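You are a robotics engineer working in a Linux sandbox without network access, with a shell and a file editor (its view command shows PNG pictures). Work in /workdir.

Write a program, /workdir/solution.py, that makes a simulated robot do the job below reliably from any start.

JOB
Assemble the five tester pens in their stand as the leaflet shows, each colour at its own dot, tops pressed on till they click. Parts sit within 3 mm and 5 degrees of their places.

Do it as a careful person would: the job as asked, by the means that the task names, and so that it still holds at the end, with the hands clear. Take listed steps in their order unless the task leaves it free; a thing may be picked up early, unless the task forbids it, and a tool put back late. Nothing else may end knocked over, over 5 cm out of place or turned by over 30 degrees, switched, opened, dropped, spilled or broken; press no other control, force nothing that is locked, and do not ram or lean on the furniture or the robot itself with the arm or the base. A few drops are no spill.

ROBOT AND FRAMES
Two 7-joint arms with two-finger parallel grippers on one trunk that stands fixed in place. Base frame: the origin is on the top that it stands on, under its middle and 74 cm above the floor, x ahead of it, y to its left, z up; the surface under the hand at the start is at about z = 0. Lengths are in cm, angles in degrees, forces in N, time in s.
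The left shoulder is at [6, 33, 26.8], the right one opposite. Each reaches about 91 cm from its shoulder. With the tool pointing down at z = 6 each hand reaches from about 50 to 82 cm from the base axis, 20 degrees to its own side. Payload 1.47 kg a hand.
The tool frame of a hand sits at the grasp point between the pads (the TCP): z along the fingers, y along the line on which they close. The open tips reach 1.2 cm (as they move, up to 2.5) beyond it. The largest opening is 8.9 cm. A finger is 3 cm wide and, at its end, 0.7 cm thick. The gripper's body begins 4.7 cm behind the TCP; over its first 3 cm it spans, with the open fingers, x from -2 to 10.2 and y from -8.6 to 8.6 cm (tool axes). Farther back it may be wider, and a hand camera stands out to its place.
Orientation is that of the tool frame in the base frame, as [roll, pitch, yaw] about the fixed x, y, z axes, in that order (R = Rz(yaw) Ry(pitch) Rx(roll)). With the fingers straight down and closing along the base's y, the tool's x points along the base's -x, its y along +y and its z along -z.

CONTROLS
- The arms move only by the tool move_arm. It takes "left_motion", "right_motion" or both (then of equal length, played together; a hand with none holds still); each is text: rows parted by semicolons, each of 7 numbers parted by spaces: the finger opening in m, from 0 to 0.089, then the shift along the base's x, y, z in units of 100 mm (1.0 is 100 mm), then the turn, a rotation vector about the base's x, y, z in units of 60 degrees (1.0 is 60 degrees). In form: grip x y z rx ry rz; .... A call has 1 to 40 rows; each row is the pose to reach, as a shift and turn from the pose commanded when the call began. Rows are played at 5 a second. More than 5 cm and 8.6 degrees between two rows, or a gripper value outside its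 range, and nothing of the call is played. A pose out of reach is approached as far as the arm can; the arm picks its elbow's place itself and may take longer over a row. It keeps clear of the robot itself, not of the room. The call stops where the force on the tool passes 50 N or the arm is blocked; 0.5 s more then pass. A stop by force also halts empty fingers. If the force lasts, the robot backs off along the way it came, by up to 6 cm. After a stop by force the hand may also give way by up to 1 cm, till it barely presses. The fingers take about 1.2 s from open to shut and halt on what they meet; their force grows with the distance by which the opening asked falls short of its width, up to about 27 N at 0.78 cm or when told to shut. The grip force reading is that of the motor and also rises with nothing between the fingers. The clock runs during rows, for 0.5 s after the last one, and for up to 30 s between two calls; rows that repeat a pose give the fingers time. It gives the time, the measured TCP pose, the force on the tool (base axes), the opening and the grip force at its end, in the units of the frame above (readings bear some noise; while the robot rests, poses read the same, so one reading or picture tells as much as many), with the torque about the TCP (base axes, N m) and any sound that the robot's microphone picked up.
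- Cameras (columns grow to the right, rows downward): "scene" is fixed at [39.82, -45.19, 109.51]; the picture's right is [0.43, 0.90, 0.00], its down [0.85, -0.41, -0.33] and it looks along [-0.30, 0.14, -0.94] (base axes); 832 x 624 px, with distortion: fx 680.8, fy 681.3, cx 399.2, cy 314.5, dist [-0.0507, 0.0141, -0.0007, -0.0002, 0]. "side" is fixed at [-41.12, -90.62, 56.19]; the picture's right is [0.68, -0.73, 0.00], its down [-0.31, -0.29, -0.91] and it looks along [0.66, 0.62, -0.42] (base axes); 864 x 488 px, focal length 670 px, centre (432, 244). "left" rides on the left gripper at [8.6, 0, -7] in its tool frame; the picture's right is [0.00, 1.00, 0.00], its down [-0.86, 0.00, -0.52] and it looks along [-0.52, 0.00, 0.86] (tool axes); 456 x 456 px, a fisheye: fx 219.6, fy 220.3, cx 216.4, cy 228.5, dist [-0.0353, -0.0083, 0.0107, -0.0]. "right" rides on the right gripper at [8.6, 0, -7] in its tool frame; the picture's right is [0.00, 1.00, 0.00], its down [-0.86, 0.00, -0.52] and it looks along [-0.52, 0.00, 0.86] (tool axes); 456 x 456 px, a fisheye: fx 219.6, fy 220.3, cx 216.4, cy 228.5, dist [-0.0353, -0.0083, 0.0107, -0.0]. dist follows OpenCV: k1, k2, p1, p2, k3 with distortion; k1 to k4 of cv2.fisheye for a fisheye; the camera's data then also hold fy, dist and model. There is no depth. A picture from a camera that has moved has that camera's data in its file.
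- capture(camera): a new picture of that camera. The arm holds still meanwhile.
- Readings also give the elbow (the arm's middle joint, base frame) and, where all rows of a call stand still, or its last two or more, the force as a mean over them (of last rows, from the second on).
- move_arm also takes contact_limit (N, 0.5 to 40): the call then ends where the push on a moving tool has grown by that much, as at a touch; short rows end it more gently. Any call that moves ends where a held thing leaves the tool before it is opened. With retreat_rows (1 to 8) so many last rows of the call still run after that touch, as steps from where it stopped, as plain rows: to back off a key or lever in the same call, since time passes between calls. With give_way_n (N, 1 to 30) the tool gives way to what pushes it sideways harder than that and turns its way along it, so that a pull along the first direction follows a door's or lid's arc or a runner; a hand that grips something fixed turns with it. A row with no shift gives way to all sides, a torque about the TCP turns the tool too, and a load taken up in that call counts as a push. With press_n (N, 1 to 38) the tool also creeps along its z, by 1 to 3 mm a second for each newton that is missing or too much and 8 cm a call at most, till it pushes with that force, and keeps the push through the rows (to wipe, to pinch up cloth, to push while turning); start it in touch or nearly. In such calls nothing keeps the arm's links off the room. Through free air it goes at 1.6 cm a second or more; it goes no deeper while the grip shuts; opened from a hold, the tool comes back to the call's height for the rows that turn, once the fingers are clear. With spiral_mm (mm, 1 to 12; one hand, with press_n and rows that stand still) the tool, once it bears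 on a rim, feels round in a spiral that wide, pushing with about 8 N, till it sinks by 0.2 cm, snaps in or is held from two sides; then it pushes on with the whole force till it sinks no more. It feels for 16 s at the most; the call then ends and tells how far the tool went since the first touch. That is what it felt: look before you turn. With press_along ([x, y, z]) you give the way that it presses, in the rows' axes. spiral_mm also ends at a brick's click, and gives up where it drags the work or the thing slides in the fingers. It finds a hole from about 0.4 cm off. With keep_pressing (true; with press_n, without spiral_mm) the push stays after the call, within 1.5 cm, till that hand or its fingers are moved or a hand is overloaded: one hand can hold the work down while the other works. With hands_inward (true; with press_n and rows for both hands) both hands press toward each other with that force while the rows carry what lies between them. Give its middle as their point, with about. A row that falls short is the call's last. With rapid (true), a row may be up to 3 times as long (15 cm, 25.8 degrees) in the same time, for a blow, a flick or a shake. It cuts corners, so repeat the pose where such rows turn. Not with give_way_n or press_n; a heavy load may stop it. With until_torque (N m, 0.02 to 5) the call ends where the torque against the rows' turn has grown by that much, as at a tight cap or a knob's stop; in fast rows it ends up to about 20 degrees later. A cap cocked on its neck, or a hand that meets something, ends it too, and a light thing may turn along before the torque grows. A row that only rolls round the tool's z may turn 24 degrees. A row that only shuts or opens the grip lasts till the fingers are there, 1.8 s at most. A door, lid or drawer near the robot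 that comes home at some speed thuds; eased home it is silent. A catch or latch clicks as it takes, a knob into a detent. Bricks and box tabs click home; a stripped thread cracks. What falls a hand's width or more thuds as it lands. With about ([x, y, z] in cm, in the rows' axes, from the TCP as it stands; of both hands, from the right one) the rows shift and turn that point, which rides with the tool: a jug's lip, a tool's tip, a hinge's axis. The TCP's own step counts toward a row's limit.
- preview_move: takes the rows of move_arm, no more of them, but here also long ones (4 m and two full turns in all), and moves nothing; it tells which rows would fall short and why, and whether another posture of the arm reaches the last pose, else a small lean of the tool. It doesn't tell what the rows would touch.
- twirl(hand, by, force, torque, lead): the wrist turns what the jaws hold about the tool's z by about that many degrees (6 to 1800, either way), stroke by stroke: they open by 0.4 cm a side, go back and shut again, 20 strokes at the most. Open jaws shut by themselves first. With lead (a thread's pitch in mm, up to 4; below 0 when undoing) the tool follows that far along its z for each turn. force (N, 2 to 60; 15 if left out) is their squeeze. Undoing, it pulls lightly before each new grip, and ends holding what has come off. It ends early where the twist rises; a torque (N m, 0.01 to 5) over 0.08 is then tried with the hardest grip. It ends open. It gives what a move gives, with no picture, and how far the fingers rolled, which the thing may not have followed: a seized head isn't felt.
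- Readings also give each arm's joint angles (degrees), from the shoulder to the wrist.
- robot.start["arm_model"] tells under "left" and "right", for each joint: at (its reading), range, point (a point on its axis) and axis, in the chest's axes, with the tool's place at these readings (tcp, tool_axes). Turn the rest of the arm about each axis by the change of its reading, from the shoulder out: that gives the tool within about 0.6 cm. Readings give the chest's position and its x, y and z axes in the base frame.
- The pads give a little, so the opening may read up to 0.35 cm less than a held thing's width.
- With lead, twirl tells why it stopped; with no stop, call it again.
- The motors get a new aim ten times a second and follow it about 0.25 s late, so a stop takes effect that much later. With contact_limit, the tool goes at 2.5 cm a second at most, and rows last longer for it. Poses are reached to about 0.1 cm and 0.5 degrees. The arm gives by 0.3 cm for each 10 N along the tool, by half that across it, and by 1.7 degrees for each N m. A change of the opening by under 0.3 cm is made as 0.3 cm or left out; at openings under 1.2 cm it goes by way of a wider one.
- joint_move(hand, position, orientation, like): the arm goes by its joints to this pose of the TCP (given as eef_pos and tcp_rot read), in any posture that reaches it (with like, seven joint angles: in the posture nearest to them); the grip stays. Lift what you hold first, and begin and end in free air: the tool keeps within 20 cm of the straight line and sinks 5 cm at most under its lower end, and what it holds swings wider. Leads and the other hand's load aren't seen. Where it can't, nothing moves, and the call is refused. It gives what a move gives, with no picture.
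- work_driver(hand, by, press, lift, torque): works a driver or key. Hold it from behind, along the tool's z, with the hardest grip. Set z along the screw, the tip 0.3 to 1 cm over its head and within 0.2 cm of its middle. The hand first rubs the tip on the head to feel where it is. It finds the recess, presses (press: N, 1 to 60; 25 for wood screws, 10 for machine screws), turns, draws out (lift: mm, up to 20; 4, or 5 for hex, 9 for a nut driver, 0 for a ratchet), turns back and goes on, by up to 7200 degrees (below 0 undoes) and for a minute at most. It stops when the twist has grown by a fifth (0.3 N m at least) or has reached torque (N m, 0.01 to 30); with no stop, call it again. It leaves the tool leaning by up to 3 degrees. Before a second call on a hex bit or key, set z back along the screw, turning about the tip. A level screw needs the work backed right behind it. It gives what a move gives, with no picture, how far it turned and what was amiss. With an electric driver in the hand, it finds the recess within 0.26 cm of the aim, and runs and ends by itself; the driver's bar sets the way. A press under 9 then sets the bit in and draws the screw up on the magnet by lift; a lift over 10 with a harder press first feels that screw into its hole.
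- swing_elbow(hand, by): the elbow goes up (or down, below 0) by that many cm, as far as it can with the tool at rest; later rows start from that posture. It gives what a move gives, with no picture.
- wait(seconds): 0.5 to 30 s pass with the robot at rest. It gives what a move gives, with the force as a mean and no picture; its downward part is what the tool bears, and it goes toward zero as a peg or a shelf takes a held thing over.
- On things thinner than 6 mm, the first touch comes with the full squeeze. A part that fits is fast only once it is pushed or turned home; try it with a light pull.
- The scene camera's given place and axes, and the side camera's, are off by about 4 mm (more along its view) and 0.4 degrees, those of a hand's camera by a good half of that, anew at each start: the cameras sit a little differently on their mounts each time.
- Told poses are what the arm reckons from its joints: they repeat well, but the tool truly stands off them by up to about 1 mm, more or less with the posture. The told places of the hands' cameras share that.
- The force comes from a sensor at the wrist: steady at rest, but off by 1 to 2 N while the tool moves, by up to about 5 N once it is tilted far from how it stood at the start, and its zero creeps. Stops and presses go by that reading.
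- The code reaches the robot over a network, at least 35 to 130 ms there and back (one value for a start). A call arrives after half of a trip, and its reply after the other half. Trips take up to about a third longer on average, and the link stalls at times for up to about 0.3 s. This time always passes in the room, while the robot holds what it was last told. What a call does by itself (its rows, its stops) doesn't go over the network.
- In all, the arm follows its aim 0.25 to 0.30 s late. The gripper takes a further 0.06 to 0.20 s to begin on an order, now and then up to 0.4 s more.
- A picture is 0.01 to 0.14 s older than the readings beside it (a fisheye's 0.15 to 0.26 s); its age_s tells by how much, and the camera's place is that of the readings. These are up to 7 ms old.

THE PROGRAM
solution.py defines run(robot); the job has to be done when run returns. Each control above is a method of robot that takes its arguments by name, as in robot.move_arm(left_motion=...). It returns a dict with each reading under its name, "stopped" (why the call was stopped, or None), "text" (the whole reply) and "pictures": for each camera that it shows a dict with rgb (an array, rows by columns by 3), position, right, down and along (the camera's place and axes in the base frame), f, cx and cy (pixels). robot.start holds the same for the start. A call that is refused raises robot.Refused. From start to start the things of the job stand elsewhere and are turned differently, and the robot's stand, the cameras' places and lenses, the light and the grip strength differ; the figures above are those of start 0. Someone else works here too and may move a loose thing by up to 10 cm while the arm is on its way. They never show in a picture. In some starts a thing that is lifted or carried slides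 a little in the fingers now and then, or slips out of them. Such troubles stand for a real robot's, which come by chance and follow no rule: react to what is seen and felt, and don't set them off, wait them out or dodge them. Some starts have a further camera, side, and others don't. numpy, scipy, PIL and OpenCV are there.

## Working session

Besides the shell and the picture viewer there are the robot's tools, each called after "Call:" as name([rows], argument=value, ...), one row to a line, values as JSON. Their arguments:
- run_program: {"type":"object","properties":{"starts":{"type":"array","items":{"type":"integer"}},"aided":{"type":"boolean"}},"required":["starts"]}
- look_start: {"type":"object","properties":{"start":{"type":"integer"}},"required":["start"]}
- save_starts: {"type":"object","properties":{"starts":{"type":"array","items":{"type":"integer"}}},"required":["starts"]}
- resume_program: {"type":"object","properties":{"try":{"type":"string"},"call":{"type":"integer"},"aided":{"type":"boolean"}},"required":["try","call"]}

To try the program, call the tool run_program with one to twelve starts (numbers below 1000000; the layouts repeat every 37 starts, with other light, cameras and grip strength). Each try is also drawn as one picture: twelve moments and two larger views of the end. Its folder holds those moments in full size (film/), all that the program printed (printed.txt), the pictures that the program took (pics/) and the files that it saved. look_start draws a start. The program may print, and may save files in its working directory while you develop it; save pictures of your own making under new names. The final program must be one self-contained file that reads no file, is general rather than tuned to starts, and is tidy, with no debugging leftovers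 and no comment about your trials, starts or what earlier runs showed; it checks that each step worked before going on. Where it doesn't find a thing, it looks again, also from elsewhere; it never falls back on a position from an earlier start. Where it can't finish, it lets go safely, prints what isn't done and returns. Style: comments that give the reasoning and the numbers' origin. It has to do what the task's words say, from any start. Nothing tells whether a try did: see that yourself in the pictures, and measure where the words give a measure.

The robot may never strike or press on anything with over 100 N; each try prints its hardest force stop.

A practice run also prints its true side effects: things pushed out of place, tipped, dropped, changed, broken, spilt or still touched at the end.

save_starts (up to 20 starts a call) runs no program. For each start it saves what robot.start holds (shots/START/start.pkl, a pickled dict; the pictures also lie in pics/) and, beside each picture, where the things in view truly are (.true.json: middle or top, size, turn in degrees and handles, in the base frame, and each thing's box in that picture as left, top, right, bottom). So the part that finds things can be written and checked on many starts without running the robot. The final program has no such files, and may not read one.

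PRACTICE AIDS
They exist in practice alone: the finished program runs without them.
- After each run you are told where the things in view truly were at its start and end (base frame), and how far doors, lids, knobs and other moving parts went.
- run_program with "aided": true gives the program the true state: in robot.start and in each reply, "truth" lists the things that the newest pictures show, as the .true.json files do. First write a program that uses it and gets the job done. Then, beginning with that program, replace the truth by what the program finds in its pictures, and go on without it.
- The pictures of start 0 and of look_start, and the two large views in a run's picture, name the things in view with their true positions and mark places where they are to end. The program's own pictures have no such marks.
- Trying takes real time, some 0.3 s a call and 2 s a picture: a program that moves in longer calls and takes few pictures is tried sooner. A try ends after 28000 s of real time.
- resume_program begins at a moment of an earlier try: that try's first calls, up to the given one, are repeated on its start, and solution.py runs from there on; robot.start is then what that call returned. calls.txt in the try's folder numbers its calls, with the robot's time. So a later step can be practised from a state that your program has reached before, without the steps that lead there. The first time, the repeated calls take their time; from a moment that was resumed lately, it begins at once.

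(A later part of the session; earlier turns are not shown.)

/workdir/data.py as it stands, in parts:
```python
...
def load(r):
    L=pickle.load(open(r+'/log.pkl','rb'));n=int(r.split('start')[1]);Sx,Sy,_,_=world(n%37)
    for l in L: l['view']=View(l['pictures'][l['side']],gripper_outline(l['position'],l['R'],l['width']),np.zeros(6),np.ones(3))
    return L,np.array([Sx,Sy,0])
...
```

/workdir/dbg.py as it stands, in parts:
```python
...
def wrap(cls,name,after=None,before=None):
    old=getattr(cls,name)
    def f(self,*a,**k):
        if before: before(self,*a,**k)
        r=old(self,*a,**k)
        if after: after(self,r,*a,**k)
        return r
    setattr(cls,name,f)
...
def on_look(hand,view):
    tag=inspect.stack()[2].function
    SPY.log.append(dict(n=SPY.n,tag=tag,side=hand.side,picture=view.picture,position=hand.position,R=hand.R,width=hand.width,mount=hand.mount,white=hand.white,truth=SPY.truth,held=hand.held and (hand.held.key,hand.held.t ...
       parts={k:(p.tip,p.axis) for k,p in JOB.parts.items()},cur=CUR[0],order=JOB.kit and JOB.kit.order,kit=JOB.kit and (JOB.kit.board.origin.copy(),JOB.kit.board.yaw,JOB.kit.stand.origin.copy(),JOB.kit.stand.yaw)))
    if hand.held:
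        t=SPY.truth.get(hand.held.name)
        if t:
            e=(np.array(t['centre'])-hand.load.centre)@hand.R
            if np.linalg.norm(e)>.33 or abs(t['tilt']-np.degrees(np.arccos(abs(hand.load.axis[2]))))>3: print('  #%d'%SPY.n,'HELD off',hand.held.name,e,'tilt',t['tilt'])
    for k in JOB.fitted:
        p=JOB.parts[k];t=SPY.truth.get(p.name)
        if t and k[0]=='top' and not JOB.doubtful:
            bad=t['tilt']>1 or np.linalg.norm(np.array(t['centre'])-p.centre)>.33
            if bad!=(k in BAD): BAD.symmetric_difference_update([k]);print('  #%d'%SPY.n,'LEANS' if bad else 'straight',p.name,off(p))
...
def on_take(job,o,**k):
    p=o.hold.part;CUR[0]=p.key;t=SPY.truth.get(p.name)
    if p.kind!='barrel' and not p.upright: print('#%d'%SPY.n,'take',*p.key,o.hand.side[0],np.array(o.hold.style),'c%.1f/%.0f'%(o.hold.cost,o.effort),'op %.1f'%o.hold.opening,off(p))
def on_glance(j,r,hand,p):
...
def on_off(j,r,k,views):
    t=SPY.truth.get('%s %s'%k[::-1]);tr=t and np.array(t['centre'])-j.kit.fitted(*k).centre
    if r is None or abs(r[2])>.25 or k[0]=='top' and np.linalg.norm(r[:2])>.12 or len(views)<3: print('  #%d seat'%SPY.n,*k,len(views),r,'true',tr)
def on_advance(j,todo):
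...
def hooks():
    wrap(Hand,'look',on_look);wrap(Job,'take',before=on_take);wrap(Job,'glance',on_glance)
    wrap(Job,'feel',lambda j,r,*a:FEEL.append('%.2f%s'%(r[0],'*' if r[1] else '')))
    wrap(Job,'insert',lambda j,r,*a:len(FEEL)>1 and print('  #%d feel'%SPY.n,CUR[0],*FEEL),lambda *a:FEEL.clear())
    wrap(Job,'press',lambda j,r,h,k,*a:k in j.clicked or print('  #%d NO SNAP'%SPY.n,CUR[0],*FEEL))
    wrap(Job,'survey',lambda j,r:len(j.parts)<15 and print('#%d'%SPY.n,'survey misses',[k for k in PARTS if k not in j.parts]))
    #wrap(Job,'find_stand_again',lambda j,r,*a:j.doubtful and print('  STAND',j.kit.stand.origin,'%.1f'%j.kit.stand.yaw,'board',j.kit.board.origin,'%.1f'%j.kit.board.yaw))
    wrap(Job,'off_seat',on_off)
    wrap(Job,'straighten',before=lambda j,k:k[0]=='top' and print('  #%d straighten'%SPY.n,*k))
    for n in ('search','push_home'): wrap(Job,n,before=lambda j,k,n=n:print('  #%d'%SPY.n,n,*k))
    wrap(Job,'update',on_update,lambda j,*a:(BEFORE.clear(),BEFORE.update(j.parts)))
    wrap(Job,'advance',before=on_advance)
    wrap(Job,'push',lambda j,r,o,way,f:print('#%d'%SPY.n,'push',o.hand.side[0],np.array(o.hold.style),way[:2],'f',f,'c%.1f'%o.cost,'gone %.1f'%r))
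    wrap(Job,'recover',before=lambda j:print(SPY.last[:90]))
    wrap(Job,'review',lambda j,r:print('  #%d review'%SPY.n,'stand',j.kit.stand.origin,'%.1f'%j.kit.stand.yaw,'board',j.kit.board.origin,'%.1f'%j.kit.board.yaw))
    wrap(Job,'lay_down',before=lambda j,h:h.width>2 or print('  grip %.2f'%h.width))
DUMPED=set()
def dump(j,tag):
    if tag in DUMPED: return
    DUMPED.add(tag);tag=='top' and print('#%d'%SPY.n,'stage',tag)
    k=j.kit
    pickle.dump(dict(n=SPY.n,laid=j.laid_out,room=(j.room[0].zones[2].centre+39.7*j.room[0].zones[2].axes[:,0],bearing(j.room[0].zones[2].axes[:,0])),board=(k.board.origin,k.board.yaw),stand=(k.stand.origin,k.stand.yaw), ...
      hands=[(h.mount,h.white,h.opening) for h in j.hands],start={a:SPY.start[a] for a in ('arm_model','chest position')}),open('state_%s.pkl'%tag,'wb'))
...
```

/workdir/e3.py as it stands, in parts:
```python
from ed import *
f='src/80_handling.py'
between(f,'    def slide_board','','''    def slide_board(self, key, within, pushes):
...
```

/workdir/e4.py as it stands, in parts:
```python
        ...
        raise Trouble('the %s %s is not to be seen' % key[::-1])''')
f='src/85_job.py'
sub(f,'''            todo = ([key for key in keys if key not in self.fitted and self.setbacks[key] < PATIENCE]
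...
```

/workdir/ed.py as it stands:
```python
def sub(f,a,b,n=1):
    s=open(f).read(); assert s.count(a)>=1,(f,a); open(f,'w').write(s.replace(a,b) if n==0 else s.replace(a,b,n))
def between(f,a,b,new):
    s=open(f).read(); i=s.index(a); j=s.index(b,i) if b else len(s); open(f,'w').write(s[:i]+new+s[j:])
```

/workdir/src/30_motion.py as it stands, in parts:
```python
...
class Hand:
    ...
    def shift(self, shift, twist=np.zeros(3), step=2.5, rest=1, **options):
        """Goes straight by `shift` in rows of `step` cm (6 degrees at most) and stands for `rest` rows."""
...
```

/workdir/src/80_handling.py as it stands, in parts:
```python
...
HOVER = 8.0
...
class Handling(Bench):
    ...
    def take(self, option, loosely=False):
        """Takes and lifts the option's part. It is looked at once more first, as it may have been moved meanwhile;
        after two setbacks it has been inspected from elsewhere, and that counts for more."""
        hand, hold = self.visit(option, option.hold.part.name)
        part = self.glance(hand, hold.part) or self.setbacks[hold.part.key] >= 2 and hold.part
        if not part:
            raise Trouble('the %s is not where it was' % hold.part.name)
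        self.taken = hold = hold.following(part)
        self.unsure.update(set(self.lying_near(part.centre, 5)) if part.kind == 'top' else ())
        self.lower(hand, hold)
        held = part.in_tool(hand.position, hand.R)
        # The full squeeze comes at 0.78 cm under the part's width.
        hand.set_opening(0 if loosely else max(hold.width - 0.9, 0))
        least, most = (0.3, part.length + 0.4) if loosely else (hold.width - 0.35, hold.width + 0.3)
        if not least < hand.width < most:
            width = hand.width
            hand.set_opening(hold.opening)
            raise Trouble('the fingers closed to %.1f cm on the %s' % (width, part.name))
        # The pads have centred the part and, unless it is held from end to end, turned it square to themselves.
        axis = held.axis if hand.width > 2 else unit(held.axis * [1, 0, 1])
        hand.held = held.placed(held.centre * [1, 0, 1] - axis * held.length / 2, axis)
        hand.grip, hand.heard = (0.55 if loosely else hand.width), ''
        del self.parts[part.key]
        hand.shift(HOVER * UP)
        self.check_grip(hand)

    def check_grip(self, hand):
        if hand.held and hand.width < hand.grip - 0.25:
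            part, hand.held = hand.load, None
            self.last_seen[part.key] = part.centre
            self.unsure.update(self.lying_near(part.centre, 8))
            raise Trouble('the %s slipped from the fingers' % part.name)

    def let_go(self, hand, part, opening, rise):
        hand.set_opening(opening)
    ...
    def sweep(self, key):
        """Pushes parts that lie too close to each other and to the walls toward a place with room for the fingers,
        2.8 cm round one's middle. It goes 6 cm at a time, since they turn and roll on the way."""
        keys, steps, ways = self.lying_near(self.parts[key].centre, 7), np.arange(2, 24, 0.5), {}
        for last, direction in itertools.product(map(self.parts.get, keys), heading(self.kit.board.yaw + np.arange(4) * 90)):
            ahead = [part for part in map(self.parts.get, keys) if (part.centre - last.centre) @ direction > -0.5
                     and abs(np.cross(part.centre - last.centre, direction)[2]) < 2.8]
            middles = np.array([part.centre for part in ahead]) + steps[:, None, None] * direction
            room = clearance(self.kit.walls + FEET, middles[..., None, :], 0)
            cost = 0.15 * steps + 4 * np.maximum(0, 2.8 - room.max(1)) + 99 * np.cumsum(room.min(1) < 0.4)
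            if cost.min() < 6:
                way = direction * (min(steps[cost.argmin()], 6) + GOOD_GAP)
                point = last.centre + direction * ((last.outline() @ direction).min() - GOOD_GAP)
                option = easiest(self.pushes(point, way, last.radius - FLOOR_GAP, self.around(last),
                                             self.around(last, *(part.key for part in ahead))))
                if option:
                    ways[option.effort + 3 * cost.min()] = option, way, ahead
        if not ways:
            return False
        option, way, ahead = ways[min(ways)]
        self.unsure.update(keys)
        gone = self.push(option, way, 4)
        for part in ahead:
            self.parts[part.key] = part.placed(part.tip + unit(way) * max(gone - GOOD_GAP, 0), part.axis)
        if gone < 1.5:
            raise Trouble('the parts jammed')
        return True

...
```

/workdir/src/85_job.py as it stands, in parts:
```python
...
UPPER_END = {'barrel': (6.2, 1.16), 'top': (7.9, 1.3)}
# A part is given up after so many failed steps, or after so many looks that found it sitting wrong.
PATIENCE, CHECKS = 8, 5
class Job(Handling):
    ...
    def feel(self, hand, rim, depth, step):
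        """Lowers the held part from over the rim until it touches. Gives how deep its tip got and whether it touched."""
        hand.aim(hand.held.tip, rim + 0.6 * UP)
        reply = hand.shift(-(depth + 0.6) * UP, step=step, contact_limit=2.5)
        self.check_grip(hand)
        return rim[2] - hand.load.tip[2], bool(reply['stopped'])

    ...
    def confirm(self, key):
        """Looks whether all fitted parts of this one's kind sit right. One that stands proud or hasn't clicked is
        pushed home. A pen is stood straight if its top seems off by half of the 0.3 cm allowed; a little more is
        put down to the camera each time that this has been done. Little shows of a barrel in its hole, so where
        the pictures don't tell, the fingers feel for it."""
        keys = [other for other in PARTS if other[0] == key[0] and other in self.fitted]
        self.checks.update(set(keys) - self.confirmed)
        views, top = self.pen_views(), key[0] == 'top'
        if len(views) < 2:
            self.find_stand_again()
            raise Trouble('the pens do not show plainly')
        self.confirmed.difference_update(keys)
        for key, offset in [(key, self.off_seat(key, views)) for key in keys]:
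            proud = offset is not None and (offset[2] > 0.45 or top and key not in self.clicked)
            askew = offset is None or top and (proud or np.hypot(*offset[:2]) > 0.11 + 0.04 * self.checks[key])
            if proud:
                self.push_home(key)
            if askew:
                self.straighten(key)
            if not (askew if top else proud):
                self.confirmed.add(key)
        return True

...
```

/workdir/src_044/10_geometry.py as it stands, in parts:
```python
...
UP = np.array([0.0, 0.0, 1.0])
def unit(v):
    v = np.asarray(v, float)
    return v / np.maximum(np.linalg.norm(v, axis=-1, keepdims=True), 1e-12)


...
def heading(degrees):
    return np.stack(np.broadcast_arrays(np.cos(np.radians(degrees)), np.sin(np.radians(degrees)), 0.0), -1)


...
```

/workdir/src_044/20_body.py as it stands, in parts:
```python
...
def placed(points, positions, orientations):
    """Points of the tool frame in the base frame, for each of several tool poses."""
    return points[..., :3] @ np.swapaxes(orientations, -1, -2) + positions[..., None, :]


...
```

Call:
run_program(starts=[117,119,120,121,122,125,126,127], aided=true)

```text
start 117: the program ran to its end; ended at 972 s after 573 calls; force stops 0; side effects: none; picture: runs/046_start117/film.png
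truly, at the start (base frame, cm): black pen barrel middle [31.9, 27.4, 2.7], turned -90.0 degrees; bare black refill middle [35.5, -16.3, 6.6], turned -90.0 degrees; blue pen barrel middle [31.9, 40.0, 2.7], turned -90.0 degrees; bare blue refill middle [35.5, -28.8, 6.6], turned -90.0 degrees; red pen barrel middle [31.9, 31.6, 2.7], turned -90.0 degrees; bare red refill middle [35.5, -20.4, 6.6], turned -90.0 degrees; green pen barrel middle [31.9, 23.2, 2.7], turned -90.0 degrees; bare green refill middle [35.5, -12.1, 6.6], turned -90.0 degrees; orange pen barrel middle [31.9, 35.8, 2.7], turned -90.0 degrees; bare orange refill middle [35.5, -24.6, 6.6], turned -90.0 degrees; black pen top middle [31.0, -18.4, 1.5], turned 20.0 degrees; blue pen top middle [32.6, -27.4, 1.5], turned 31.0 degrees; red pen top middle [26.3, -32.3, 1.5], turned 38.0 degrees; green pen top middle [27.6, -12.1, 3.5], turned -90.0 degrees; orange pen top middle [27.6, -16.3, 3.5], turned -90.0 degrees; pen tester stand middle [30.8, 5.5, 3.4], turned -90.0 degrees
truly, at the end (base frame, cm): black pen barrel middle [31.6, 13.9, 7.4], turned 114.0 degrees; bare black refill middle [31.6, 13.9, 6.9], turned -55.0 degrees; blue pen barrel middle [31.5, 9.7, 7.4], turned 128.0 degrees; bare blue refill middle [31.6, 9.7, 6.9], turned -18.0 degrees; red pen barrel middle [31.5, 5.5, 7.4], turned -85.0 degrees; bare red refill middle [31.6, 5.5, 6.9], turned -74.0 degrees; green pen barrel middle [31.5, 1.4, 7.4], turned -112.0 degrees; bare green refill middle [31.5, 1.4, 6.9], turned -79.0 degrees; orange pen barrel middle [31.6, -2.8, 7.4], turned -88.0 degrees; bare orange refill middle [31.6, -2.9, 6.9], turned -28.0 degrees; black pen top middle [31.6, 13.9, 14.3], turned -157.0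 degrees; blue pen top middle [31.5, 9.7, 14.3], turned 168.0 degrees; red pen top middle [31.6, 5.5, 14.3], turned -148.0 degrees; green pen top middle [31.5, 1.4, 14.3], turned -44.0 degrees; orange pen top middle [31.6, -2.9, 14.3], turned -49.0 degrees
  #173 seat barrel green 3 [-0.03  0.04 -0.31] true [-0.03  0.14 -0.06]
  #173 seat barrel orange 3 [-0.01 -0.01 -0.28] true [ 0.08  0.04 -0.06]
#358 stage top
#421 take top red l [1.  0.1] c1.0/2 op 4.4 [ 0.05 -0.02 -0.1 ] tilt 90
#442 take top red l [30.   2.5 -1. ] c0.3/3 op 2.3 [ 0.03 -0.02 -0.1 ] tilt 90
#461 take top blue l [ 6. 10.] c3.6/4 op 4.2 [ 0.09 -0.05 -0.1 ] tilt 90
  grip 1.24
#481 take top blue r [22.   2.8 -1. ] c0.5/5 op 2.3 [ 0.1  -0.09 -0.1 ] tilt 90
  #501 HELD off blue top [-0.05 -0.02  0.  ] tilt 93
#511 take top black r [ 0.  -0.1] c1.3/2 op 4.4 [ 0.03 -0.07 -0.1 ] tilt 90
#531 take top black r [22.   2.8 -1. ] c0.5/4 op 2.3 [-0.02  0.11 -0.1 ] tilt 90
  #552 HELD off black top [-0.1  -0.    0.01] tilt 93
END missing [] n 573 cpu 57

start 119: the program ran to its end; ended at 1104 s after 650 calls; force stops 0; side effects: none; picture: runs/046_start119/film.png
truly, at the start (base frame, cm): black pen barrel middle [21.9, 17.4, 2.7], turned -90.0 degrees; bare black refill middle [25.5, -26.3, 6.6], turned -90.0 degrees; blue pen barrel middle [21.9, 30.0, 2.7], turned -90.0 degrees; bare blue refill middle [25.5, -38.8, 6.6], turned -90.0 degrees; red pen barrel middle [21.9, 21.6, 2.7], turned -90.0 degrees; bare red refill middle [25.5, -30.4, 6.6], turned -90.0 degrees; green pen barrel middle [21.9, 13.2, 2.7], turned -90.0 degrees; bare green refill middle [25.5, -22.1, 6.6], turned -90.0 degrees; orange pen barrel middle [21.9, 25.8, 2.7], turned -90.0 degrees; bare orange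 refill middle [25.5, -34.6, 6.6], turned -90.0 degrees; black pen top middle [20.7, -30.4, 1.5], turned 37.0 degrees; blue pen top middle [17.6, -34.7, 3.5], turned -90.0 degrees; red pen top middle [20.7, -48.0, 0.6], turned 118.0 degrees; green pen top middle [17.6, -22.1, 3.5], turned -90.0 degrees; orange pen top middle [14.4, -25.6, 1.5], turned -33.0 degrees; tester pen leaflet middle [47.9, -0.1, 13.3], turned -89.0 degrees
truly, at the end (base frame, cm): black pen barrel middle [23.3, 3.8, 7.4], turned 121.0 degrees; bare black refill middle [23.3, 3.9, 6.9], turned -68.0 degrees; blue pen barrel middle [23.6, -0.5, 7.4], turned 171.0 degrees; bare blue refill middle [23.6, -0.5, 6.9], turned 17.0 degrees; red pen barrel middle [23.7, -4.6, 7.4], turned 111.0 degrees; bare red refill middle [23.7, -4.5, 6.9], turned -72.0 degrees; green pen barrel middle [24.0, -8.7, 7.4], turned 123.0 degrees; bare green refill middle [24.1, -8.7, 6.9], turned -83.0 degrees; orange pen barrel middle [24.3, -13.0, 7.4], turned 124.0 degrees; bare orange refill middle [24.3, -13.0, 6.9], turned -45.0 degrees; black pen top middle [23.3, 3.8, 14.3], turned 54.0 degrees; blue pen top middle [23.6, -0.5, 14.3], turned 134.0 degrees; red pen top middle [23.7, -4.6, 14.3], turned 45.0 degrees; green pen top middle [24.0, -8.7, 14.3], turned -138.0 degrees; orange pen top middle [24.3, -13.0, 14.3], turned -31.0 degrees
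  #105 other posture [ 93.   1. -52. 137.  61.  80.  76.] [ 63.   0. -22. 137.  61.  79.  76.]
#358 stage top
#406 take top red r [30.   2.5 -1. ] c0.3/6 op 2.3 [-0.    0.03 -0.07] tilt 90
#461 take top black l [0.  0.1] c4.1/6 op 4.1 [-0.07  0.01 -0.07] tilt 90
  grip 1.24
#481 take top black l [22.   2.8 -1. ] c0.5/4 op 2.3 [ 0.08 -0.08 -0.07] tilt 90
#519 push l [  5.  24.  90. -25.] [4.6  0.01] f 15 c3.5 gone 4.3
  #556 review stand [23.04 -4.55  5.89] 2.9 board [24.   -4.58  0.92] 3.2
#580 take top orange l [ 0. 10.] c3.3/5 op 4.1 [-0.08 -0.13 -0.07] tilt 90
  grip 1.24
#600 take top orange r [30.   2.5  1. ] c1.0/5 op 2.3 [ 0.08  0.03 -0.07] tilt 90
  #648 seat top black 3 [0.03 0.14 0.05] true [-0.1  -0.08  0.01]
END missing [] n 650 cpu 77

start 120: the program ran to its end; ended at 1039 s after 603 calls; force stops 0; side effects: none; picture: runs/046_start120/film.png
truly, at the start (base frame, cm): black pen barrel middle [21.9, 7.4, 2.7], turned -90.0 degrees; bare black refill middle [25.5, -36.4, 6.6], turned -90.0 degrees; blue pen barrel middle [21.9, 20.0, 2.7], turned -90.0 degrees; bare blue refill middle [25.5, -48.8, 6.6], turned -90.0 degrees; red pen barrel middle [21.9, 11.6, 2.7], turned -90.0 degrees; bare red refill middle [25.5, -40.4, 6.6], turned -90.0 degrees; green pen barrel middle [21.9, 3.2, 2.7], turned -90.0 degrees; bare green refill middle [25.5, -32.2, 6.6], turned -90.0 degrees; orange pen barrel middle [21.9, 15.8, 2.7], turned -90.0 degrees; bare orange refill middle [25.5, -44.7, 6.6], turned -90.0 degrees; black pen top middle [17.6, -40.5, 3.5], turned -90.0 degrees; blue pen top middle [14.6, -43.4, 1.5], turned 0.0 degrees; red pen top middle [20.0, -52.2, 1.5], turned 57.0 degrees; green pen top middle [17.6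, -32.1, 3.5], turned -90.0 degrees; orange pen top middle [21.6, -38.1, 1.5], turned 107.0 degrees; sign post middle [9.8, -86.7, 7.0], turned -90.0 degrees
truly, at the end (base frame, cm): black pen barrel middle [21.6, -6.0, 7.4], turned 113.0 degrees; bare black refill middle [21.5, -6.0, 6.9], turned -11.0 degrees; blue pen barrel middle [21.6, -10.4, 7.4], turned 144.0 degrees; bare blue refill middle [21.6, -10.3, 6.9], turned -67.0 degrees; red pen barrel middle [21.6, -14.5, 7.4], turned 113.0 degrees; bare red refill middle [21.6, -14.5, 6.9], turned -57.0 degrees; green pen barrel middle [21.7, -18.6, 7.4], turned 120.0 degrees; bare green refill middle [21.7, -18.6, 6.9], turned -72.0 degrees; orange pen barrel middle [21.7, -22.9, 7.4], turned 115.0 degrees; bare orange refill middle [21.7, -22.9, 6.9], turned -14.0 degrees; black pen top middle [21.6, -6.0, 14.3], turned -179.0 degrees; blue pen top middle [21.6, -10.4, 14.3], turned -164.0 degrees; red pen top middle [21.6, -14.5, 14.3], turned 168.0 degrees; green pen top middle [21.7, -18.6, 14.3], turned -111.0 degrees; orange pen top middle [21.7, -22.9, 14.3], turned -63.0 degrees
  #173 seat barrel orange 3 None true [-0.   -0.08 -0.03]
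#362 stage top
#440 take top orange r [ 5.  -0.1] c0.7/7 op 2.7 [ 0.03 -0.1  -0.07] tilt 90
  #445 other posture [ 32. -55. -23. 118.  20.   3. -25.] [ 23. -52. -19. 114.  48.   7. -46.]
  grip 1.25
#473 take top orange r [0.  3.9 1. ] c0.6/5 op 2.3 [-0.09  0.12 -0.07] tilt 90
#503 take top red r [ 0.   3.9 -1. ] c0.8/8 op 2.3 [-0.03  0.04 -0.07] tilt 90
  #529 HELD off red top [ 0.07 -0.01  0.04] tilt 93
#537 take top blue r [  0. -32.] c4.0/8 op 4.3 [-0.03 -0.07 -0.07] tilt 90
#563 take top blue r [22.   2.8 -1. ] c0.5/6 op 2.3 [-0.01  0.12 -0.07] tilt 90
  #601 seat top black 3 [-0.01  0.14  0.04] true [ 0.    0.02 -0.03]
END missing [] n 603 cpu 73

start 121: the program ran to its end; ended at 899 s after 527 calls; force stops 0; side effects: none; picture: runs/046_start121/film.png
truly, at the start (base frame, cm): black pen barrel middle [21.9, 27.4, 2.7], turned -90.0 degrees; bare black refill middle [25.5, -16.3, 6.6], turned -90.0 degrees; blue pen barrel middle [21.9, 40.0, 2.7], turned -90.0 degrees; bare blue refill middle [25.5, -28.8, 6.6], turned -90.0 degrees; red pen barrel middle [21.9, 31.6, 2.7], turned -90.0 degrees; bare red refill middle [25.5, -20.4, 6.6], turned -90.0 degrees; green pen barrel middle [21.9, 23.2, 2.7], turned -90.0 degrees; bare green refill middle [25.5, -12.1, 6.6], turned -90.0 degrees; orange pen barrel middle [21.9, 35.8, 2.7], turned -90.0 degrees; bare orange refill middle [25.5, -24.6, 6.6], turned -90.0 degrees; black pen top middle [17.6, -20.5, 3.5], turned -90.0 degrees; blue pen top middle [21.9, -26.0, 1.5], turned 50.0 degrees; red pen top middle [21.7, -31.5, 1.5], turned -35.0 degrees; green pen top middle [17.6, -12.1, 3.5], turned -90.0 degrees; orange pen top middle [17.6, -16.3, 3.5], turned -90.0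 degrees; tester pen leaflet middle [49.4, 7.2, 13.3], turned -92.0 degrees
truly, at the end (base frame, cm): black pen barrel middle [21.5, 13.9, 7.4], turned 158.0 degrees; bare black refill middle [21.5, 13.8, 6.9], turned -78.0 degrees; blue pen barrel middle [21.6, 9.8, 7.4], turned 165.0 degrees; bare blue refill middle [21.6, 9.8, 6.9], turned -74.0 degrees; red pen barrel middle [21.7, 5.5, 7.4], turned 119.0 degrees; bare red refill middle [21.7, 5.5, 6.9], turned -71.0 degrees; green pen barrel middle [21.7, 1.3, 7.4], turned 158.0 degrees; bare green refill middle [21.7, 1.4, 6.9], turned -78.0 degrees; orange pen barrel middle [21.6, -2.9, 7.4], turned 157.0 degrees; bare orange refill middle [21.6, -2.9, 6.9], turned -68.0 degrees; black pen top middle [21.5, 13.9, 14.3], turned -64.0 degrees; blue pen top middle [21.6, 9.8, 14.3], turned -107.0 degrees; red pen top middle [21.7, 5.5, 14.3], turned -20.0 degrees; green pen top middle [21.7, 1.3, 14.3], turned -93.0 degrees; orange pen top middle [21.6, -2.9, 14.3], turned -168.0 degrees
  #177 seat barrel black 3 [-0.08 -0.07 -0.26] true [-0.02 -0.05 -0.05]
  #177 seat barrel blue 3 [-0.02 -0.03 -0.3 ] true [-0.02 -0.05 -0.05]
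  #177 seat barrel red 3 [-0.03  0.02 -0.29] true [-0.02  0.15 -0.05]
  #177 seat barrel green 3 [-0.11 -0.02 -0.29] true [-0.22 -0.05 -0.05]
#342 stage top
#411 take top red l [ 2.  -0.1] c0.4/2 op 2.0 [ 0.03  0.   -0.11] tilt 90
  grip 1.24
#434 take top red r [38.   2.3 -1. ] c0.5/6 op 2.3 [-0.04  0.06 -0.11] tilt 90
#465 take top blue l [  5. -10.] c4.8/8 op 3.4 [-0.01  0.07 -0.11] tilt 90
  grip 1.24
#486 take top blue l [22.   2.8 -1. ] c0.5/5 op 2.3 [-0.01  0.08 -0.11] tilt 90
END missing [] n 527 cpu 58

start 122: the program ran to its end; ended at 1180 s after 702 calls; force stops 0; side effects: none; picture: runs/046_start122/film.png
truly, at the start (base frame, cm): black pen barrel middle [26.9, 2.4, 2.7], turned -90.0 degrees; bare black refill middle [30.5, -41.4, 6.6], turned -90.0 degrees; blue pen barrel middle [26.9, 15.0, 2.7], turned -90.0 degrees; bare blue refill middle [30.5, -53.8, 6.6], turned -90.0 degrees; red pen barrel middle [26.9, 6.6, 2.7], turned -90.0 degrees; bare red refill middle [30.5, -45.4, 6.6], turned -90.0 degrees; green pen barrel middle [26.9, -1.8, 2.7], turned -90.0 degrees; bare green refill middle [30.5, -37.2, 6.6], turned -90.0 degrees; orange pen barrel middle [26.9, 10.8, 2.7], turned -90.0 degrees; bare orange refill middle [30.5, -49.7, 6.6], turned -90.0 degrees; black pen top middle [26.9, -43.1, 1.5], turned 39.0 degrees; blue pen top middle [26.5, -48.3, 1.5], turned 65.0 degrees; red pen top middle [19.8, -57.3, 1.5], turned -14.0 degrees; green pen top middle [22.6, -37.1, 3.5], turned -90.0 degrees; orange pen top middle [22.6, -41.3, 3.5], turned -90.0 degrees; blue letter tile middle [8.8, -88.9, 4.1], turned -90.0 degrees
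truly, at the end (base frame, cm): black pen barrel middle [26.6, -11.0, 7.4], turned 158.0 degrees; bare black refill middle [26.6, -11.0, 6.9], turned 143.0 degrees; blue pen barrel middle [26.6, -15.2, 7.4], turned -118.0 degrees; bare blue refill middle [26.6, -15.2, 6.9], turned -31.0 degrees; red pen barrel middle [26.6, -19.5, 7.4], turned -110.0 degrees; bare red refill middle [26.6, -19.6, 6.9], turned -29.0 degrees; green pen barrel middle [26.6, -23.6, 7.4], turned -157.0 degrees; bare green refill middle [26.6, -23.6, 6.9], turned -65.0 degrees; orange pen barrel middle [26.6, -27.8, 7.4], turned -113.0 degrees; bare orange refill middle [26.6, -27.8, 6.9], turned 65.0 degrees; black pen top middle [26.6, -11.0, 14.3], turned 124.0 degrees; blue pen top middle [26.6, -15.2, 14.3], turned 68.0 degrees; red pen top middle [26.6, -19.5, 14.3], turned 155.0 degrees; green pen top middle [26.6, -23.6, 14.3], turned -72.0 degrees; orange pen top middle [26.6, -27.8, 14.3], turned -60.0 degrees
  #178 seat barrel black 3 [-0.03 -0.05  0.66] true [ 0.02  0.23 -0.08]
  #178 seat barrel green 3 [-0.04  0.03  0.68] true [ 0.21 -0.07 -0.08]
  #178 push_home barrel black
  #184 NO SNAP ('barrel', 'black') 1.74
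  #185 push_home barrel green
  #191 NO SNAP ('barrel', 'black') 1.74
  #204 seat barrel black 3 [-0.02 -0.02  0.65] true [ 0.02  0.23 -0.08]
  #204 seat barrel green 3 [-0.04 -0.01  0.68] true [ 0.21 -0.07 -0.08]
  #204 push_home barrel black
  #209 NO SNAP ('barrel', 'black') 1.74
  #210 push_home barrel green
  #218 NO SNAP ('barrel', 'black') 1.74
  #229 seat barrel black 3 [-0.02 -0.04  0.64] true [ 0.02  0.23 -0.08]
  #229 seat barrel green 3 [-0.04  0.    0.63] true [ 0.21 -0.07 -0.08]
  #229 push_home barrel black
  #234 NO SNAP ('barrel', 'black') 1.74
  #235 push_home barrel green
  #240 NO SNAP ('barrel', 'black') 1.74
  #251 seat barrel black 3 [-0.05 -0.04  0.66] true [ 0.02  0.23 -0.08]
  #251 push_home barrel black
  #256 NO SNAP ('barrel', 'black') 1.74
  #267 seat barrel black 3 [-0.05 -0.02  0.59] true [ 0.02  0.23 -0.08]
  #267 seat barrel green 3 [-0.04  0.02  0.66] true [ 0.21 -0.07 -0.08]
  #267 push_home barrel black
  #272 NO SNAP ('barrel', 'black') 1.74
  #273 push_home barrel green
  #278 NO SNAP ('barrel', 'black') 1.74
  #289 seat barrel black 3 [-0.02 -0.03  0.6 ] true [ 0.02  0.23 -0.08]
  #289 seat barrel green 3 [-0.04  0.01  0.67] true [ 0.21 -0.07 -0.08]
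  #289 push_home barrel black
  #294 NO SNAP ('barrel', 'black') 1.74
  #295 push_home barrel green
  #300 NO SNAP ('barrel', 'black') 1.74
#480 stage top
#536 take top red r [ 0.   3.9 -1. ] c0.6/4 op 2.3 [ 0.05 -0.03 -0.12] tilt 90
  #557 HELD off red top [0.13 0.05 0.08] tilt 93
#566 take top blue r [11.   0.1] c0.7/2 op 2.8 [ 0.11  0.09 -0.12] tilt 90
  grip 1.24
#585 take top blue r [30.   2.5 -1. ] c0.3/4 op 2.3 [ 0.14  0.08 -0.12] tilt 90
#617 take top black r [0.  0.1] c2.3/6 op 4.0 [ 0.08  0.09 -0.12] tilt 90
  grip 1.24
#635 take top black r [0.  3.9 1. ] c0.6/2 op 2.3 [ 0.18  0.09 -0.12] tilt 90
  #675 seat top black 3 [ 0.05  0.13 -0.24] true [-0.08  0.13 -0.08]
  #675 seat top blue 3 [-0.05  0.14  0.05] true [-0.05  0.13 -0.08]
  #675 seat top green 3 [-0.04  0.18  0.08] true [ 0.01  0.13 -0.08]
  #675 straighten top green
  #700 seat top black 3 [-0.    0.15  0.05] true [-0.08  0.13 -0.08]
  #700 seat top green 3 [-0.02  0.14  0.06] true [ 0.01  0.13 -0.08]
END missing [('barrel', 'black'), ('barrel', 'green')] n 702 cpu 62

start 125: the program ran to its end; ended at 954 s after 594 calls; force stops 0; side effects: none; picture: runs/046_start125/film.png
truly, at the start (base frame, cm): black pen barrel middle [31.9, 27.4, 2.7], turned -90.0 degrees; bare black refill middle [35.5, -16.3, 6.6], turned -90.0 degrees; blue pen barrel middle [31.9, 40.0, 2.7], turned -90.0 degrees; bare blue refill middle [35.5, -28.8, 6.6], turned -90.0 degrees; red pen barrel middle [31.9, 31.6, 2.7], turned -90.0 degrees; bare red refill middle [35.5, -20.4, 6.6], turned -90.0 degrees; green pen barrel middle [31.9, 23.2, 2.7], turned -90.0 degrees; bare green refill middle [35.5, -12.1, 6.6], turned -90.0 degrees; orange pen barrel middle [31.9, 35.8, 2.7],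 turned -90.0 degrees; bare orange refill middle [35.5, -24.6, 6.6], turned -90.0 degrees; black pen top middle [31.3, -21.6, 1.5], turned -33.0 degrees; blue pen top middle [25.1, -23.9, 1.5], turned -6.0 degrees; red pen top middle [24.6, -28.4, 1.5], turned -27.0 degrees; green pen top middle [27.6, -12.1, 3.5], turned -90.0 degrees; orange pen top middle [27.6, -16.3, 3.5], turned -90.0 degrees; tester pen leaflet middle [56.3, 2.8, 13.3], turned -86.0 degrees
truly, at the end (base frame, cm): black pen barrel middle [31.6, 14.0, 7.4], turned 115.0 degrees; bare black refill middle [31.6, 14.0, 6.9], turned -70.0 degrees; blue pen barrel middle [31.6, 9.8, 7.4], turned 110.0 degrees; bare blue refill middle [31.5, 9.8, 6.9], turned -16.0 degrees; red pen barrel middle [31.6, 5.5, 7.4], turned 112.0 degrees; bare red refill middle [31.7, 5.5, 6.9], turned -37.0 degrees; green pen barrel middle [31.6, 1.4, 7.4], turned 113.0 degrees; bare green refill middle [31.6, 1.4, 6.9], turned -52.0 degrees; orange pen barrel middle [31.6, -2.8, 7.4], turned 118.0 degrees; bare orange refill middle [31.6, -2.8, 6.9], turned -6.0 degrees; black pen top middle [31.6, 14.0, 14.3], turned 76.0 degrees; blue pen top middle [31.6, 9.7, 14.3], turned -167.0 degrees; red pen top middle [31.6, 5.5, 14.3], turned -33.0 degrees; green pen top middle [31.6, 1.4, 14.3], turned -51.0 degrees; orange pen top middle [31.6, -2.8, 14.3], turned -48.0 degrees
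  #175 seat barrel blue 3 None true [ 0.01 -0.09 -0.05]
  #175 seat barrel red 3 None true [ 0.03 -0.09 -0.05]
  #175 seat barrel green 3 None true [ 0.04  0.01 -0.05]
  #175 seat barrel orange 3 None true [ 0.16 -0.09 -0.05]
#366 stage top
#427 take top black l [ 6.  -0.1] c1.7/2 op 4.2 [ 0.04 -0.11 -0.09] tilt 90
  grip 1.24
#450 take top black l [22.   2.8 -1. ] c0.5/4 op 2.3 [ 0.03 -0.06 -0.09] tilt 90
  #468 HELD off black top [ 0.07 -0.01  0.08] tilt 96
#485 push l [  8.5  14.  -90.   -0.1] [-0.  -5.9] f 4 c3.0 gone 6.0
#491 take top red l [  2. -10.] c2.3/3 op 4.4 [ 0.05 -0.16 -0.09] tilt 90
#512 take top red l [38.   2.3 -1. ] c0.5/3 op 2.3 [-0.   -0.03 -0.09] tilt 90
#532 take top blue l [0.  0.1] c2.5/4 op 4.3 [ 0.04 -0.03 -0.09] tilt 90
#550 take top blue l [30.   2.5 -1. ] c0.3/4 op 2.3 [ 0.01 -0.08 -0.09] tilt 90
END missing [] n 594 cpu 55

start 126: the program ran to its end; ended at 1014 s after 578 calls; force stops 0; side effects: none; picture: runs/046_start126/film.png
truly, at the start (base frame, cm): black pen barrel middle [26.9, 2.4, 2.7], turned -90.0 degrees; bare black refill middle [30.5, -41.3, 6.6], turned -90.0 degrees; blue pen barrel middle [26.9, 15.0, 2.7], turned -90.0 degrees; bare blue refill middle [30.5, -53.8, 6.6], turned -90.0 degrees; red pen barrel middle [26.9, 6.6, 2.7], turned -90.0 degrees; bare red refill middle [30.5, -45.4, 6.6], turned -90.0 degrees; green pen barrel middle [26.9, -1.8, 2.7], turned -90.0 degrees; bare green refill middle [30.5, -37.1, 6.6], turned -90.0 degrees; orange pen barrel middle [26.9, 10.8, 2.7], turned -90.0 degrees; bare orange refill middle [30.5, -49.6, 6.6], turned -90.0 degrees; black pen top middle [26.1, -46.6, 1.5], turned -24.0 degrees; blue pen top middle [25.8, -51.1, 1.5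], turned -40.0 degrees; red pen top middle [30.5, -59.0, 0.6], turned 67.0 degrees; green pen top middle [22.0, -33.2, 1.5], turned 52.0 degrees; orange pen top middle [22.6, -41.3, 3.5], turned -90.0 degrees; tester pen leaflet middle [51.5, -20.1, 13.3], turned -85.0 degrees
truly, at the end (base frame, cm): black pen barrel middle [26.5, -11.1, 7.4], turned 123.0 degrees; bare black refill middle [26.6, -11.1, 6.9], turned -45.0 degrees; blue pen barrel middle [26.5, -15.3, 7.4], turned -120.0 degrees; bare blue refill middle [26.6, -15.3, 6.9], turned -41.0 degrees; red pen barrel middle [26.5, -19.5, 7.4], turned -141.0 degrees; bare red refill middle [26.5, -19.5, 6.9], turned -39.0 degrees; green pen barrel middle [26.7, -23.7, 7.4], turned -157.0 degrees; bare green refill middle [26.7, -23.7, 6.9], turned -73.0 degrees; orange pen barrel middle [26.6, -27.9, 7.4], turned -158.0 degrees; bare orange refill middle [26.6, -27.9, 6.9], turned 68.0 degrees; black pen top middle [26.5, -11.1, 14.3], turned -164.0 degrees; blue pen top middle [26.6, -15.3, 14.3], turned 155.0 degrees; red pen top middle [26.5, -19.5, 14.3], turned 75.0 degrees; green pen top middle [26.7, -23.7, 14.3], turned 44.0 degrees; orange pen top middle [26.6, -27.9, 14.3], turned -68.0 degrees
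  #179 seat barrel blue 3 [-0.05  0.04 -0.33] true [-0.09 -0.03 -0.  ]
  #179 seat barrel red 3 [-0.03  0.01 -0.31] true [ 0.   -0.03 -0.  ]
  #179 seat barrel green 3 [-0.03 -0.02 -0.28] true [ 0.09 -0.03 -0.  ]
#351 stage top
#384 take top green l [ 3.  -0.1] c2.3/7 op 4.0 [ 0.06 -0.03 -0.03] tilt 90
  grip 1.23
#411 take top green l [38.   2.3 -1. ] c0.5/2 op 2.3 [-0.   -0.02 -0.03] tilt 90
#436 take top red r [3.  0.1] c4.4/7 op 4.3 [-0.04 -0.06 -0.03] tilt 90
#455 take top red r [38.   2.3 -1. ] c0.5/4 op 2.3 [-0.02 -0.   -0.03] tilt 90
#482 take top black r [ 0. 10.] c3.9/6 op 4.3 [-0.03 -0.03 -0.03] tilt 90
  #490 move r [26.58, -46.53, 3.7] F [-0.2, -0.4, 0.1] w 1.23 ['stopped in row 1 (right hand): the held thing left the tool; the commanded pose is now the measured one']
  grip 1.23
#503 take top black r [22.   2.8 -1. ] c0.5/2 op 2.3 [-0.02 -0.05 -0.03] tilt 90
#523 take top blue r [ 6.  -0.1] c3.7/5 op 4.0 [-0.07 -0.02 -0.03] tilt 90
  grip 1.23
#540 take top blue r [30.   2.5 -1. ] c0.3/3 op 2.3 [-0.05 -0.01 -0.03] tilt 90
END missing [] n 578 cpu 56

start 127: the program ran to its end; ended at 1088 s after 630 calls; force stops 0; side effects: none; picture: runs/046_start127/film.png
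truly, at the start (base frame, cm): black pen barrel middle [21.9, 27.4, 2.7], turned -90.0 degrees; bare black refill middle [25.5, -16.3, 6.6], turned -90.0 degrees; blue pen barrel middle [21.9, 40.0, 2.7], turned -90.0 degrees; bare blue refill middle [25.5, -28.8, 6.6], turned -90.0 degrees; red pen barrel middle [21.9, 31.6, 2.7], turned -90.0 degrees; bare red refill middle [25.5, -20.4, 6.6], turned -90.0 degrees; green pen barrel middle [21.9, 23.2, 2.7], turned -90.0 degrees; bare green refill middle [25.5, -12.1, 6.6], turned -90.0 degrees; orange pen barrel middle [21.9, 35.8, 2.7], turned -90.0 degrees; bare orange refill middle [25.5, -24.6, 6.6], turned -90.0 degrees; black pen top middle [17.6, -20.5, 3.5], turned -90.0 degrees; blue pen top middle [14.5, -25.1, 1.5], turned 3.0 degrees; red pen top middle [20.3, -31.4, 1.5], turned -56.0 degrees; green pen top middle [17.6, -12.1, 3.5], turned -90.0 degrees; orange pen top middle [17.6, -16.3, 3.5], turned -90.0 degrees; tester pen leaflet middle [45.8, 6.0, 13.3], turned -84.0 degrees
truly, at the end (base frame, cm): black pen barrel middle [23.3, 13.9, 7.4], turned 123.0 degrees; bare black refill middle [23.3, 13.9, 6.9], turned -95.0 degrees; blue pen barrel middle [23.7, 9.7, 7.4], turned 161.0 degrees; bare blue refill middle [23.7, 9.7, 6.9], turned -76.0 degrees; red pen barrel middle [23.9, 5.6, 7.4], turned 115.0 degrees; bare red refill middle [23.9, 5.6, 6.9], turned -141.0 degrees; green pen barrel middle [24.0, 1.3, 7.4], turned 116.0 degrees; bare green refill middle [24.0, 1.3, 6.9], turned -143.0 degrees; orange pen barrel middle [24.1, -2.9, 7.4], turned 160.0 degrees; bare orange refill middle [24.1, -3.0, 6.9], turned -31.0 degrees; black pen top middle [23.3, 13.9, 14.3], turned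 -45.0 degrees; blue pen top middle [23.7, 9.7, 14.3], turned -158.0 degrees; red pen top middle [23.9, 5.6, 14.3], turned 51.0 degrees; green pen top middle [24.0, 1.3, 14.3], turned -53.0 degrees; orange pen top middle [24.1, -2.9, 14.3], turned -73.0 degrees
  #177 seat barrel blue 3 [-0.05 -0.05 -0.3 ] true [-0.14 -0.02 -0.02]
  #177 seat barrel red 3 [-0.05 -0.09 -0.25] true [-0.04 -0.12 -0.02]
  #177 seat barrel orange 3 None true [-0.04 -0.02 -0.02]
#375 stage top
#446 take top red l [4.  0.1] c1.4/4 op 4.4 [ 0.11  0.09 -0.03] tilt 90
#473 take top red l [38.   2.3 -1. ] c0.5/6 op 2.3 [ 0.1   0.11 -0.03] tilt 90
#510 push l [  5.  24.  90. -10.] [4.6 0. ] f 15 c1.5 gone 4.2
  #546 review stand [22.93  5.4   5.92] 3.1 board [23.91  5.45  0.88] 3.1
#569 take top blue l [ 0. 10.] c0.9/3 op 4.3 [ 0.05  0.03 -0.03] tilt 90
#591 take top blue r [30.   2.5 -1. ] c0.3/8 op 2.3 [ 0.11  0.09 -0.03] tilt 90
  #627 seat top blue 3 [ 0.14 -0.   -0.  ] true [ 0.19  0.06 -0.02]
END missing [] n 630 cpu 66
```

```bash
cd /workdir && cat > e5.py <<'P'
from ed import *
f='src/85_job.py'
sub(f,"# A part is given up",'''# A part counts as proud from about half the height by which it can stick: a barrel 2.4 cm, a top 0.8 cm.
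PROUD = {'barrel': 1.2, 'top': 0.45}
# A part is given up''')
sub(f,"(offset[2] > 0.45 or top","(offset[2] > PROUD[key[0]] or top")
sub(f,'''        """Lowers the held part from over the rim until it touches. Gives how deep its tip got and whether it touched."""''','''        """Lowers the held part from over the rim. Gives how deep its tip got and whether it touched anything."""''')
f='src/80_handling.py'
between(f,"        # The pads have centred","    def check_grip",'''        del self.parts[part.key]
        # A move ends early if the part turns between the pads.
        lifted = hand.position + HOVER * UP
        for _ in range(3):
            if not hand.shift(lifted - hand.position)['stopped']:
                break
        # The pads have centred the part and, unless it is held from end to end, turned it square to themselves.
        axis = held.axis if hand.width > 2 else unit(held.axis * [1, 0, 1])
        hand.held = held.placed(held.centre * [1, 0, 1] - axis * held.length / 2, axis)
        self.check_grip(hand)

''')
sub(f,'''        del self.parts[part.key]
        # A move ends''','''        hand.grip, hand.heard = (0.55 if loosely else hand.width), ''
        del self.parts[part.key]
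        # A move ends''')
sub(f,'''        for last, direction in itertools.product(map(self.parts.get, keys), heading(self.kit.board.yaw + np.arange(4) * 90)):
            ahead = [part for part in map(self.parts.get, keys) if (part.centre''','''        parts = [self.parts[key] for key in keys]
        for last, direction in itertools.product(parts, heading(self.kit.board.yaw + np.arange(4) * 90)):
            ahead = [part for part in parts if (part.centre''')
f='dbg.py'
sub(f,"if p.kind!='barrel' and not p.upright: print(","if p.kind!='barrel' and not p.upright and (p.kind!='top' or o.effort>9 or t and np.linalg.norm(t['centre']-p.centre)>.3): print(")
sub(f,"    wrap(Job,'lay_down',before=lambda j,h:h.width>2 or print('  grip %.2f'%h.width))\n","")
sub(f,"if r is None or abs(r[2])>.25 or k[0]=='top' and np.linalg.norm(r[:2])>.12 or len(views)<3:","if (r is None or abs(r[2])>.3 or np.linalg.norm(r[:2])>.15) if k[0]=='top' else (r is not None and r[2]>.8 or len(views)<3):")
sub(f,"np.arccos(abs(hand.load.axis[2]))))>3","np.arccos(abs(hand.load.axis[2]))))>3 and abs(t['tilt']-90)>6")
sub(f,";tag=='top' and print('#%d'%SPY.n,'stage',tag)","")
P
python3 e5.py; ./build.sh; awk 'length>120{print FILENAME": "FNR": "length}' src/*.py; ./build.sh dbg.py; sed -n '/def take/,/def check_grip/p' src/80_handling.py
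```

```text
    def take(self, option, loosely=False):
        """Takes and lifts the option's part. It is looked at once more first, as it may have been moved meanwhile;
        after two setbacks it has been inspected from elsewhere, and that counts for more."""
        hand, hold = self.visit(option, option.hold.part.name)
        part = self.glance(hand, hold.part) or self.setbacks[hold.part.key] >= 2 and hold.part
        if not part:
            raise Trouble('the %s is not where it was' % hold.part.name)
        self.taken = hold = hold.following(part)
        self.unsure.update(set(self.lying_near(part.centre, 5)) if part.kind == 'top' else ())
        self.lower(hand, hold)
        held = part.in_tool(hand.position, hand.R)
        # The full squeeze comes at 0.78 cm under the part's width.
        hand.set_opening(0 if loosely else max(hold.width - 0.9, 0))
        least, most = (0.3, part.length + 0.4) if loosely else (hold.width - 0.35, hold.width + 0.3)
        if not least < hand.width < most:
            width = hand.width
            hand.set_opening(hold.opening)
            raise Trouble('the fingers closed to %.1f cm on the %s' % (width, part.name))
        hand.grip, hand.heard = (0.55 if loosely else hand.width), ''
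        del self.parts[part.key]
        # A move ends early if the part turns between the pads.
        lifted = hand.position + HOVER * UP
        for _ in range(3):
            if not hand.shift(lifted - hand.position)['stopped']:
                break
        # The pads have centred the part and, unless it is held from end to end, turned it square to themselves.
        axis = held.axis if hand.width > 2 else unit(held.axis * [1, 0, 1])
        hand.held = held.placed(held.centre * [1, 0, 1] - axis * held.length / 2, axis)
        self.check_grip(hand)

    def check_grip(self, hand):
```

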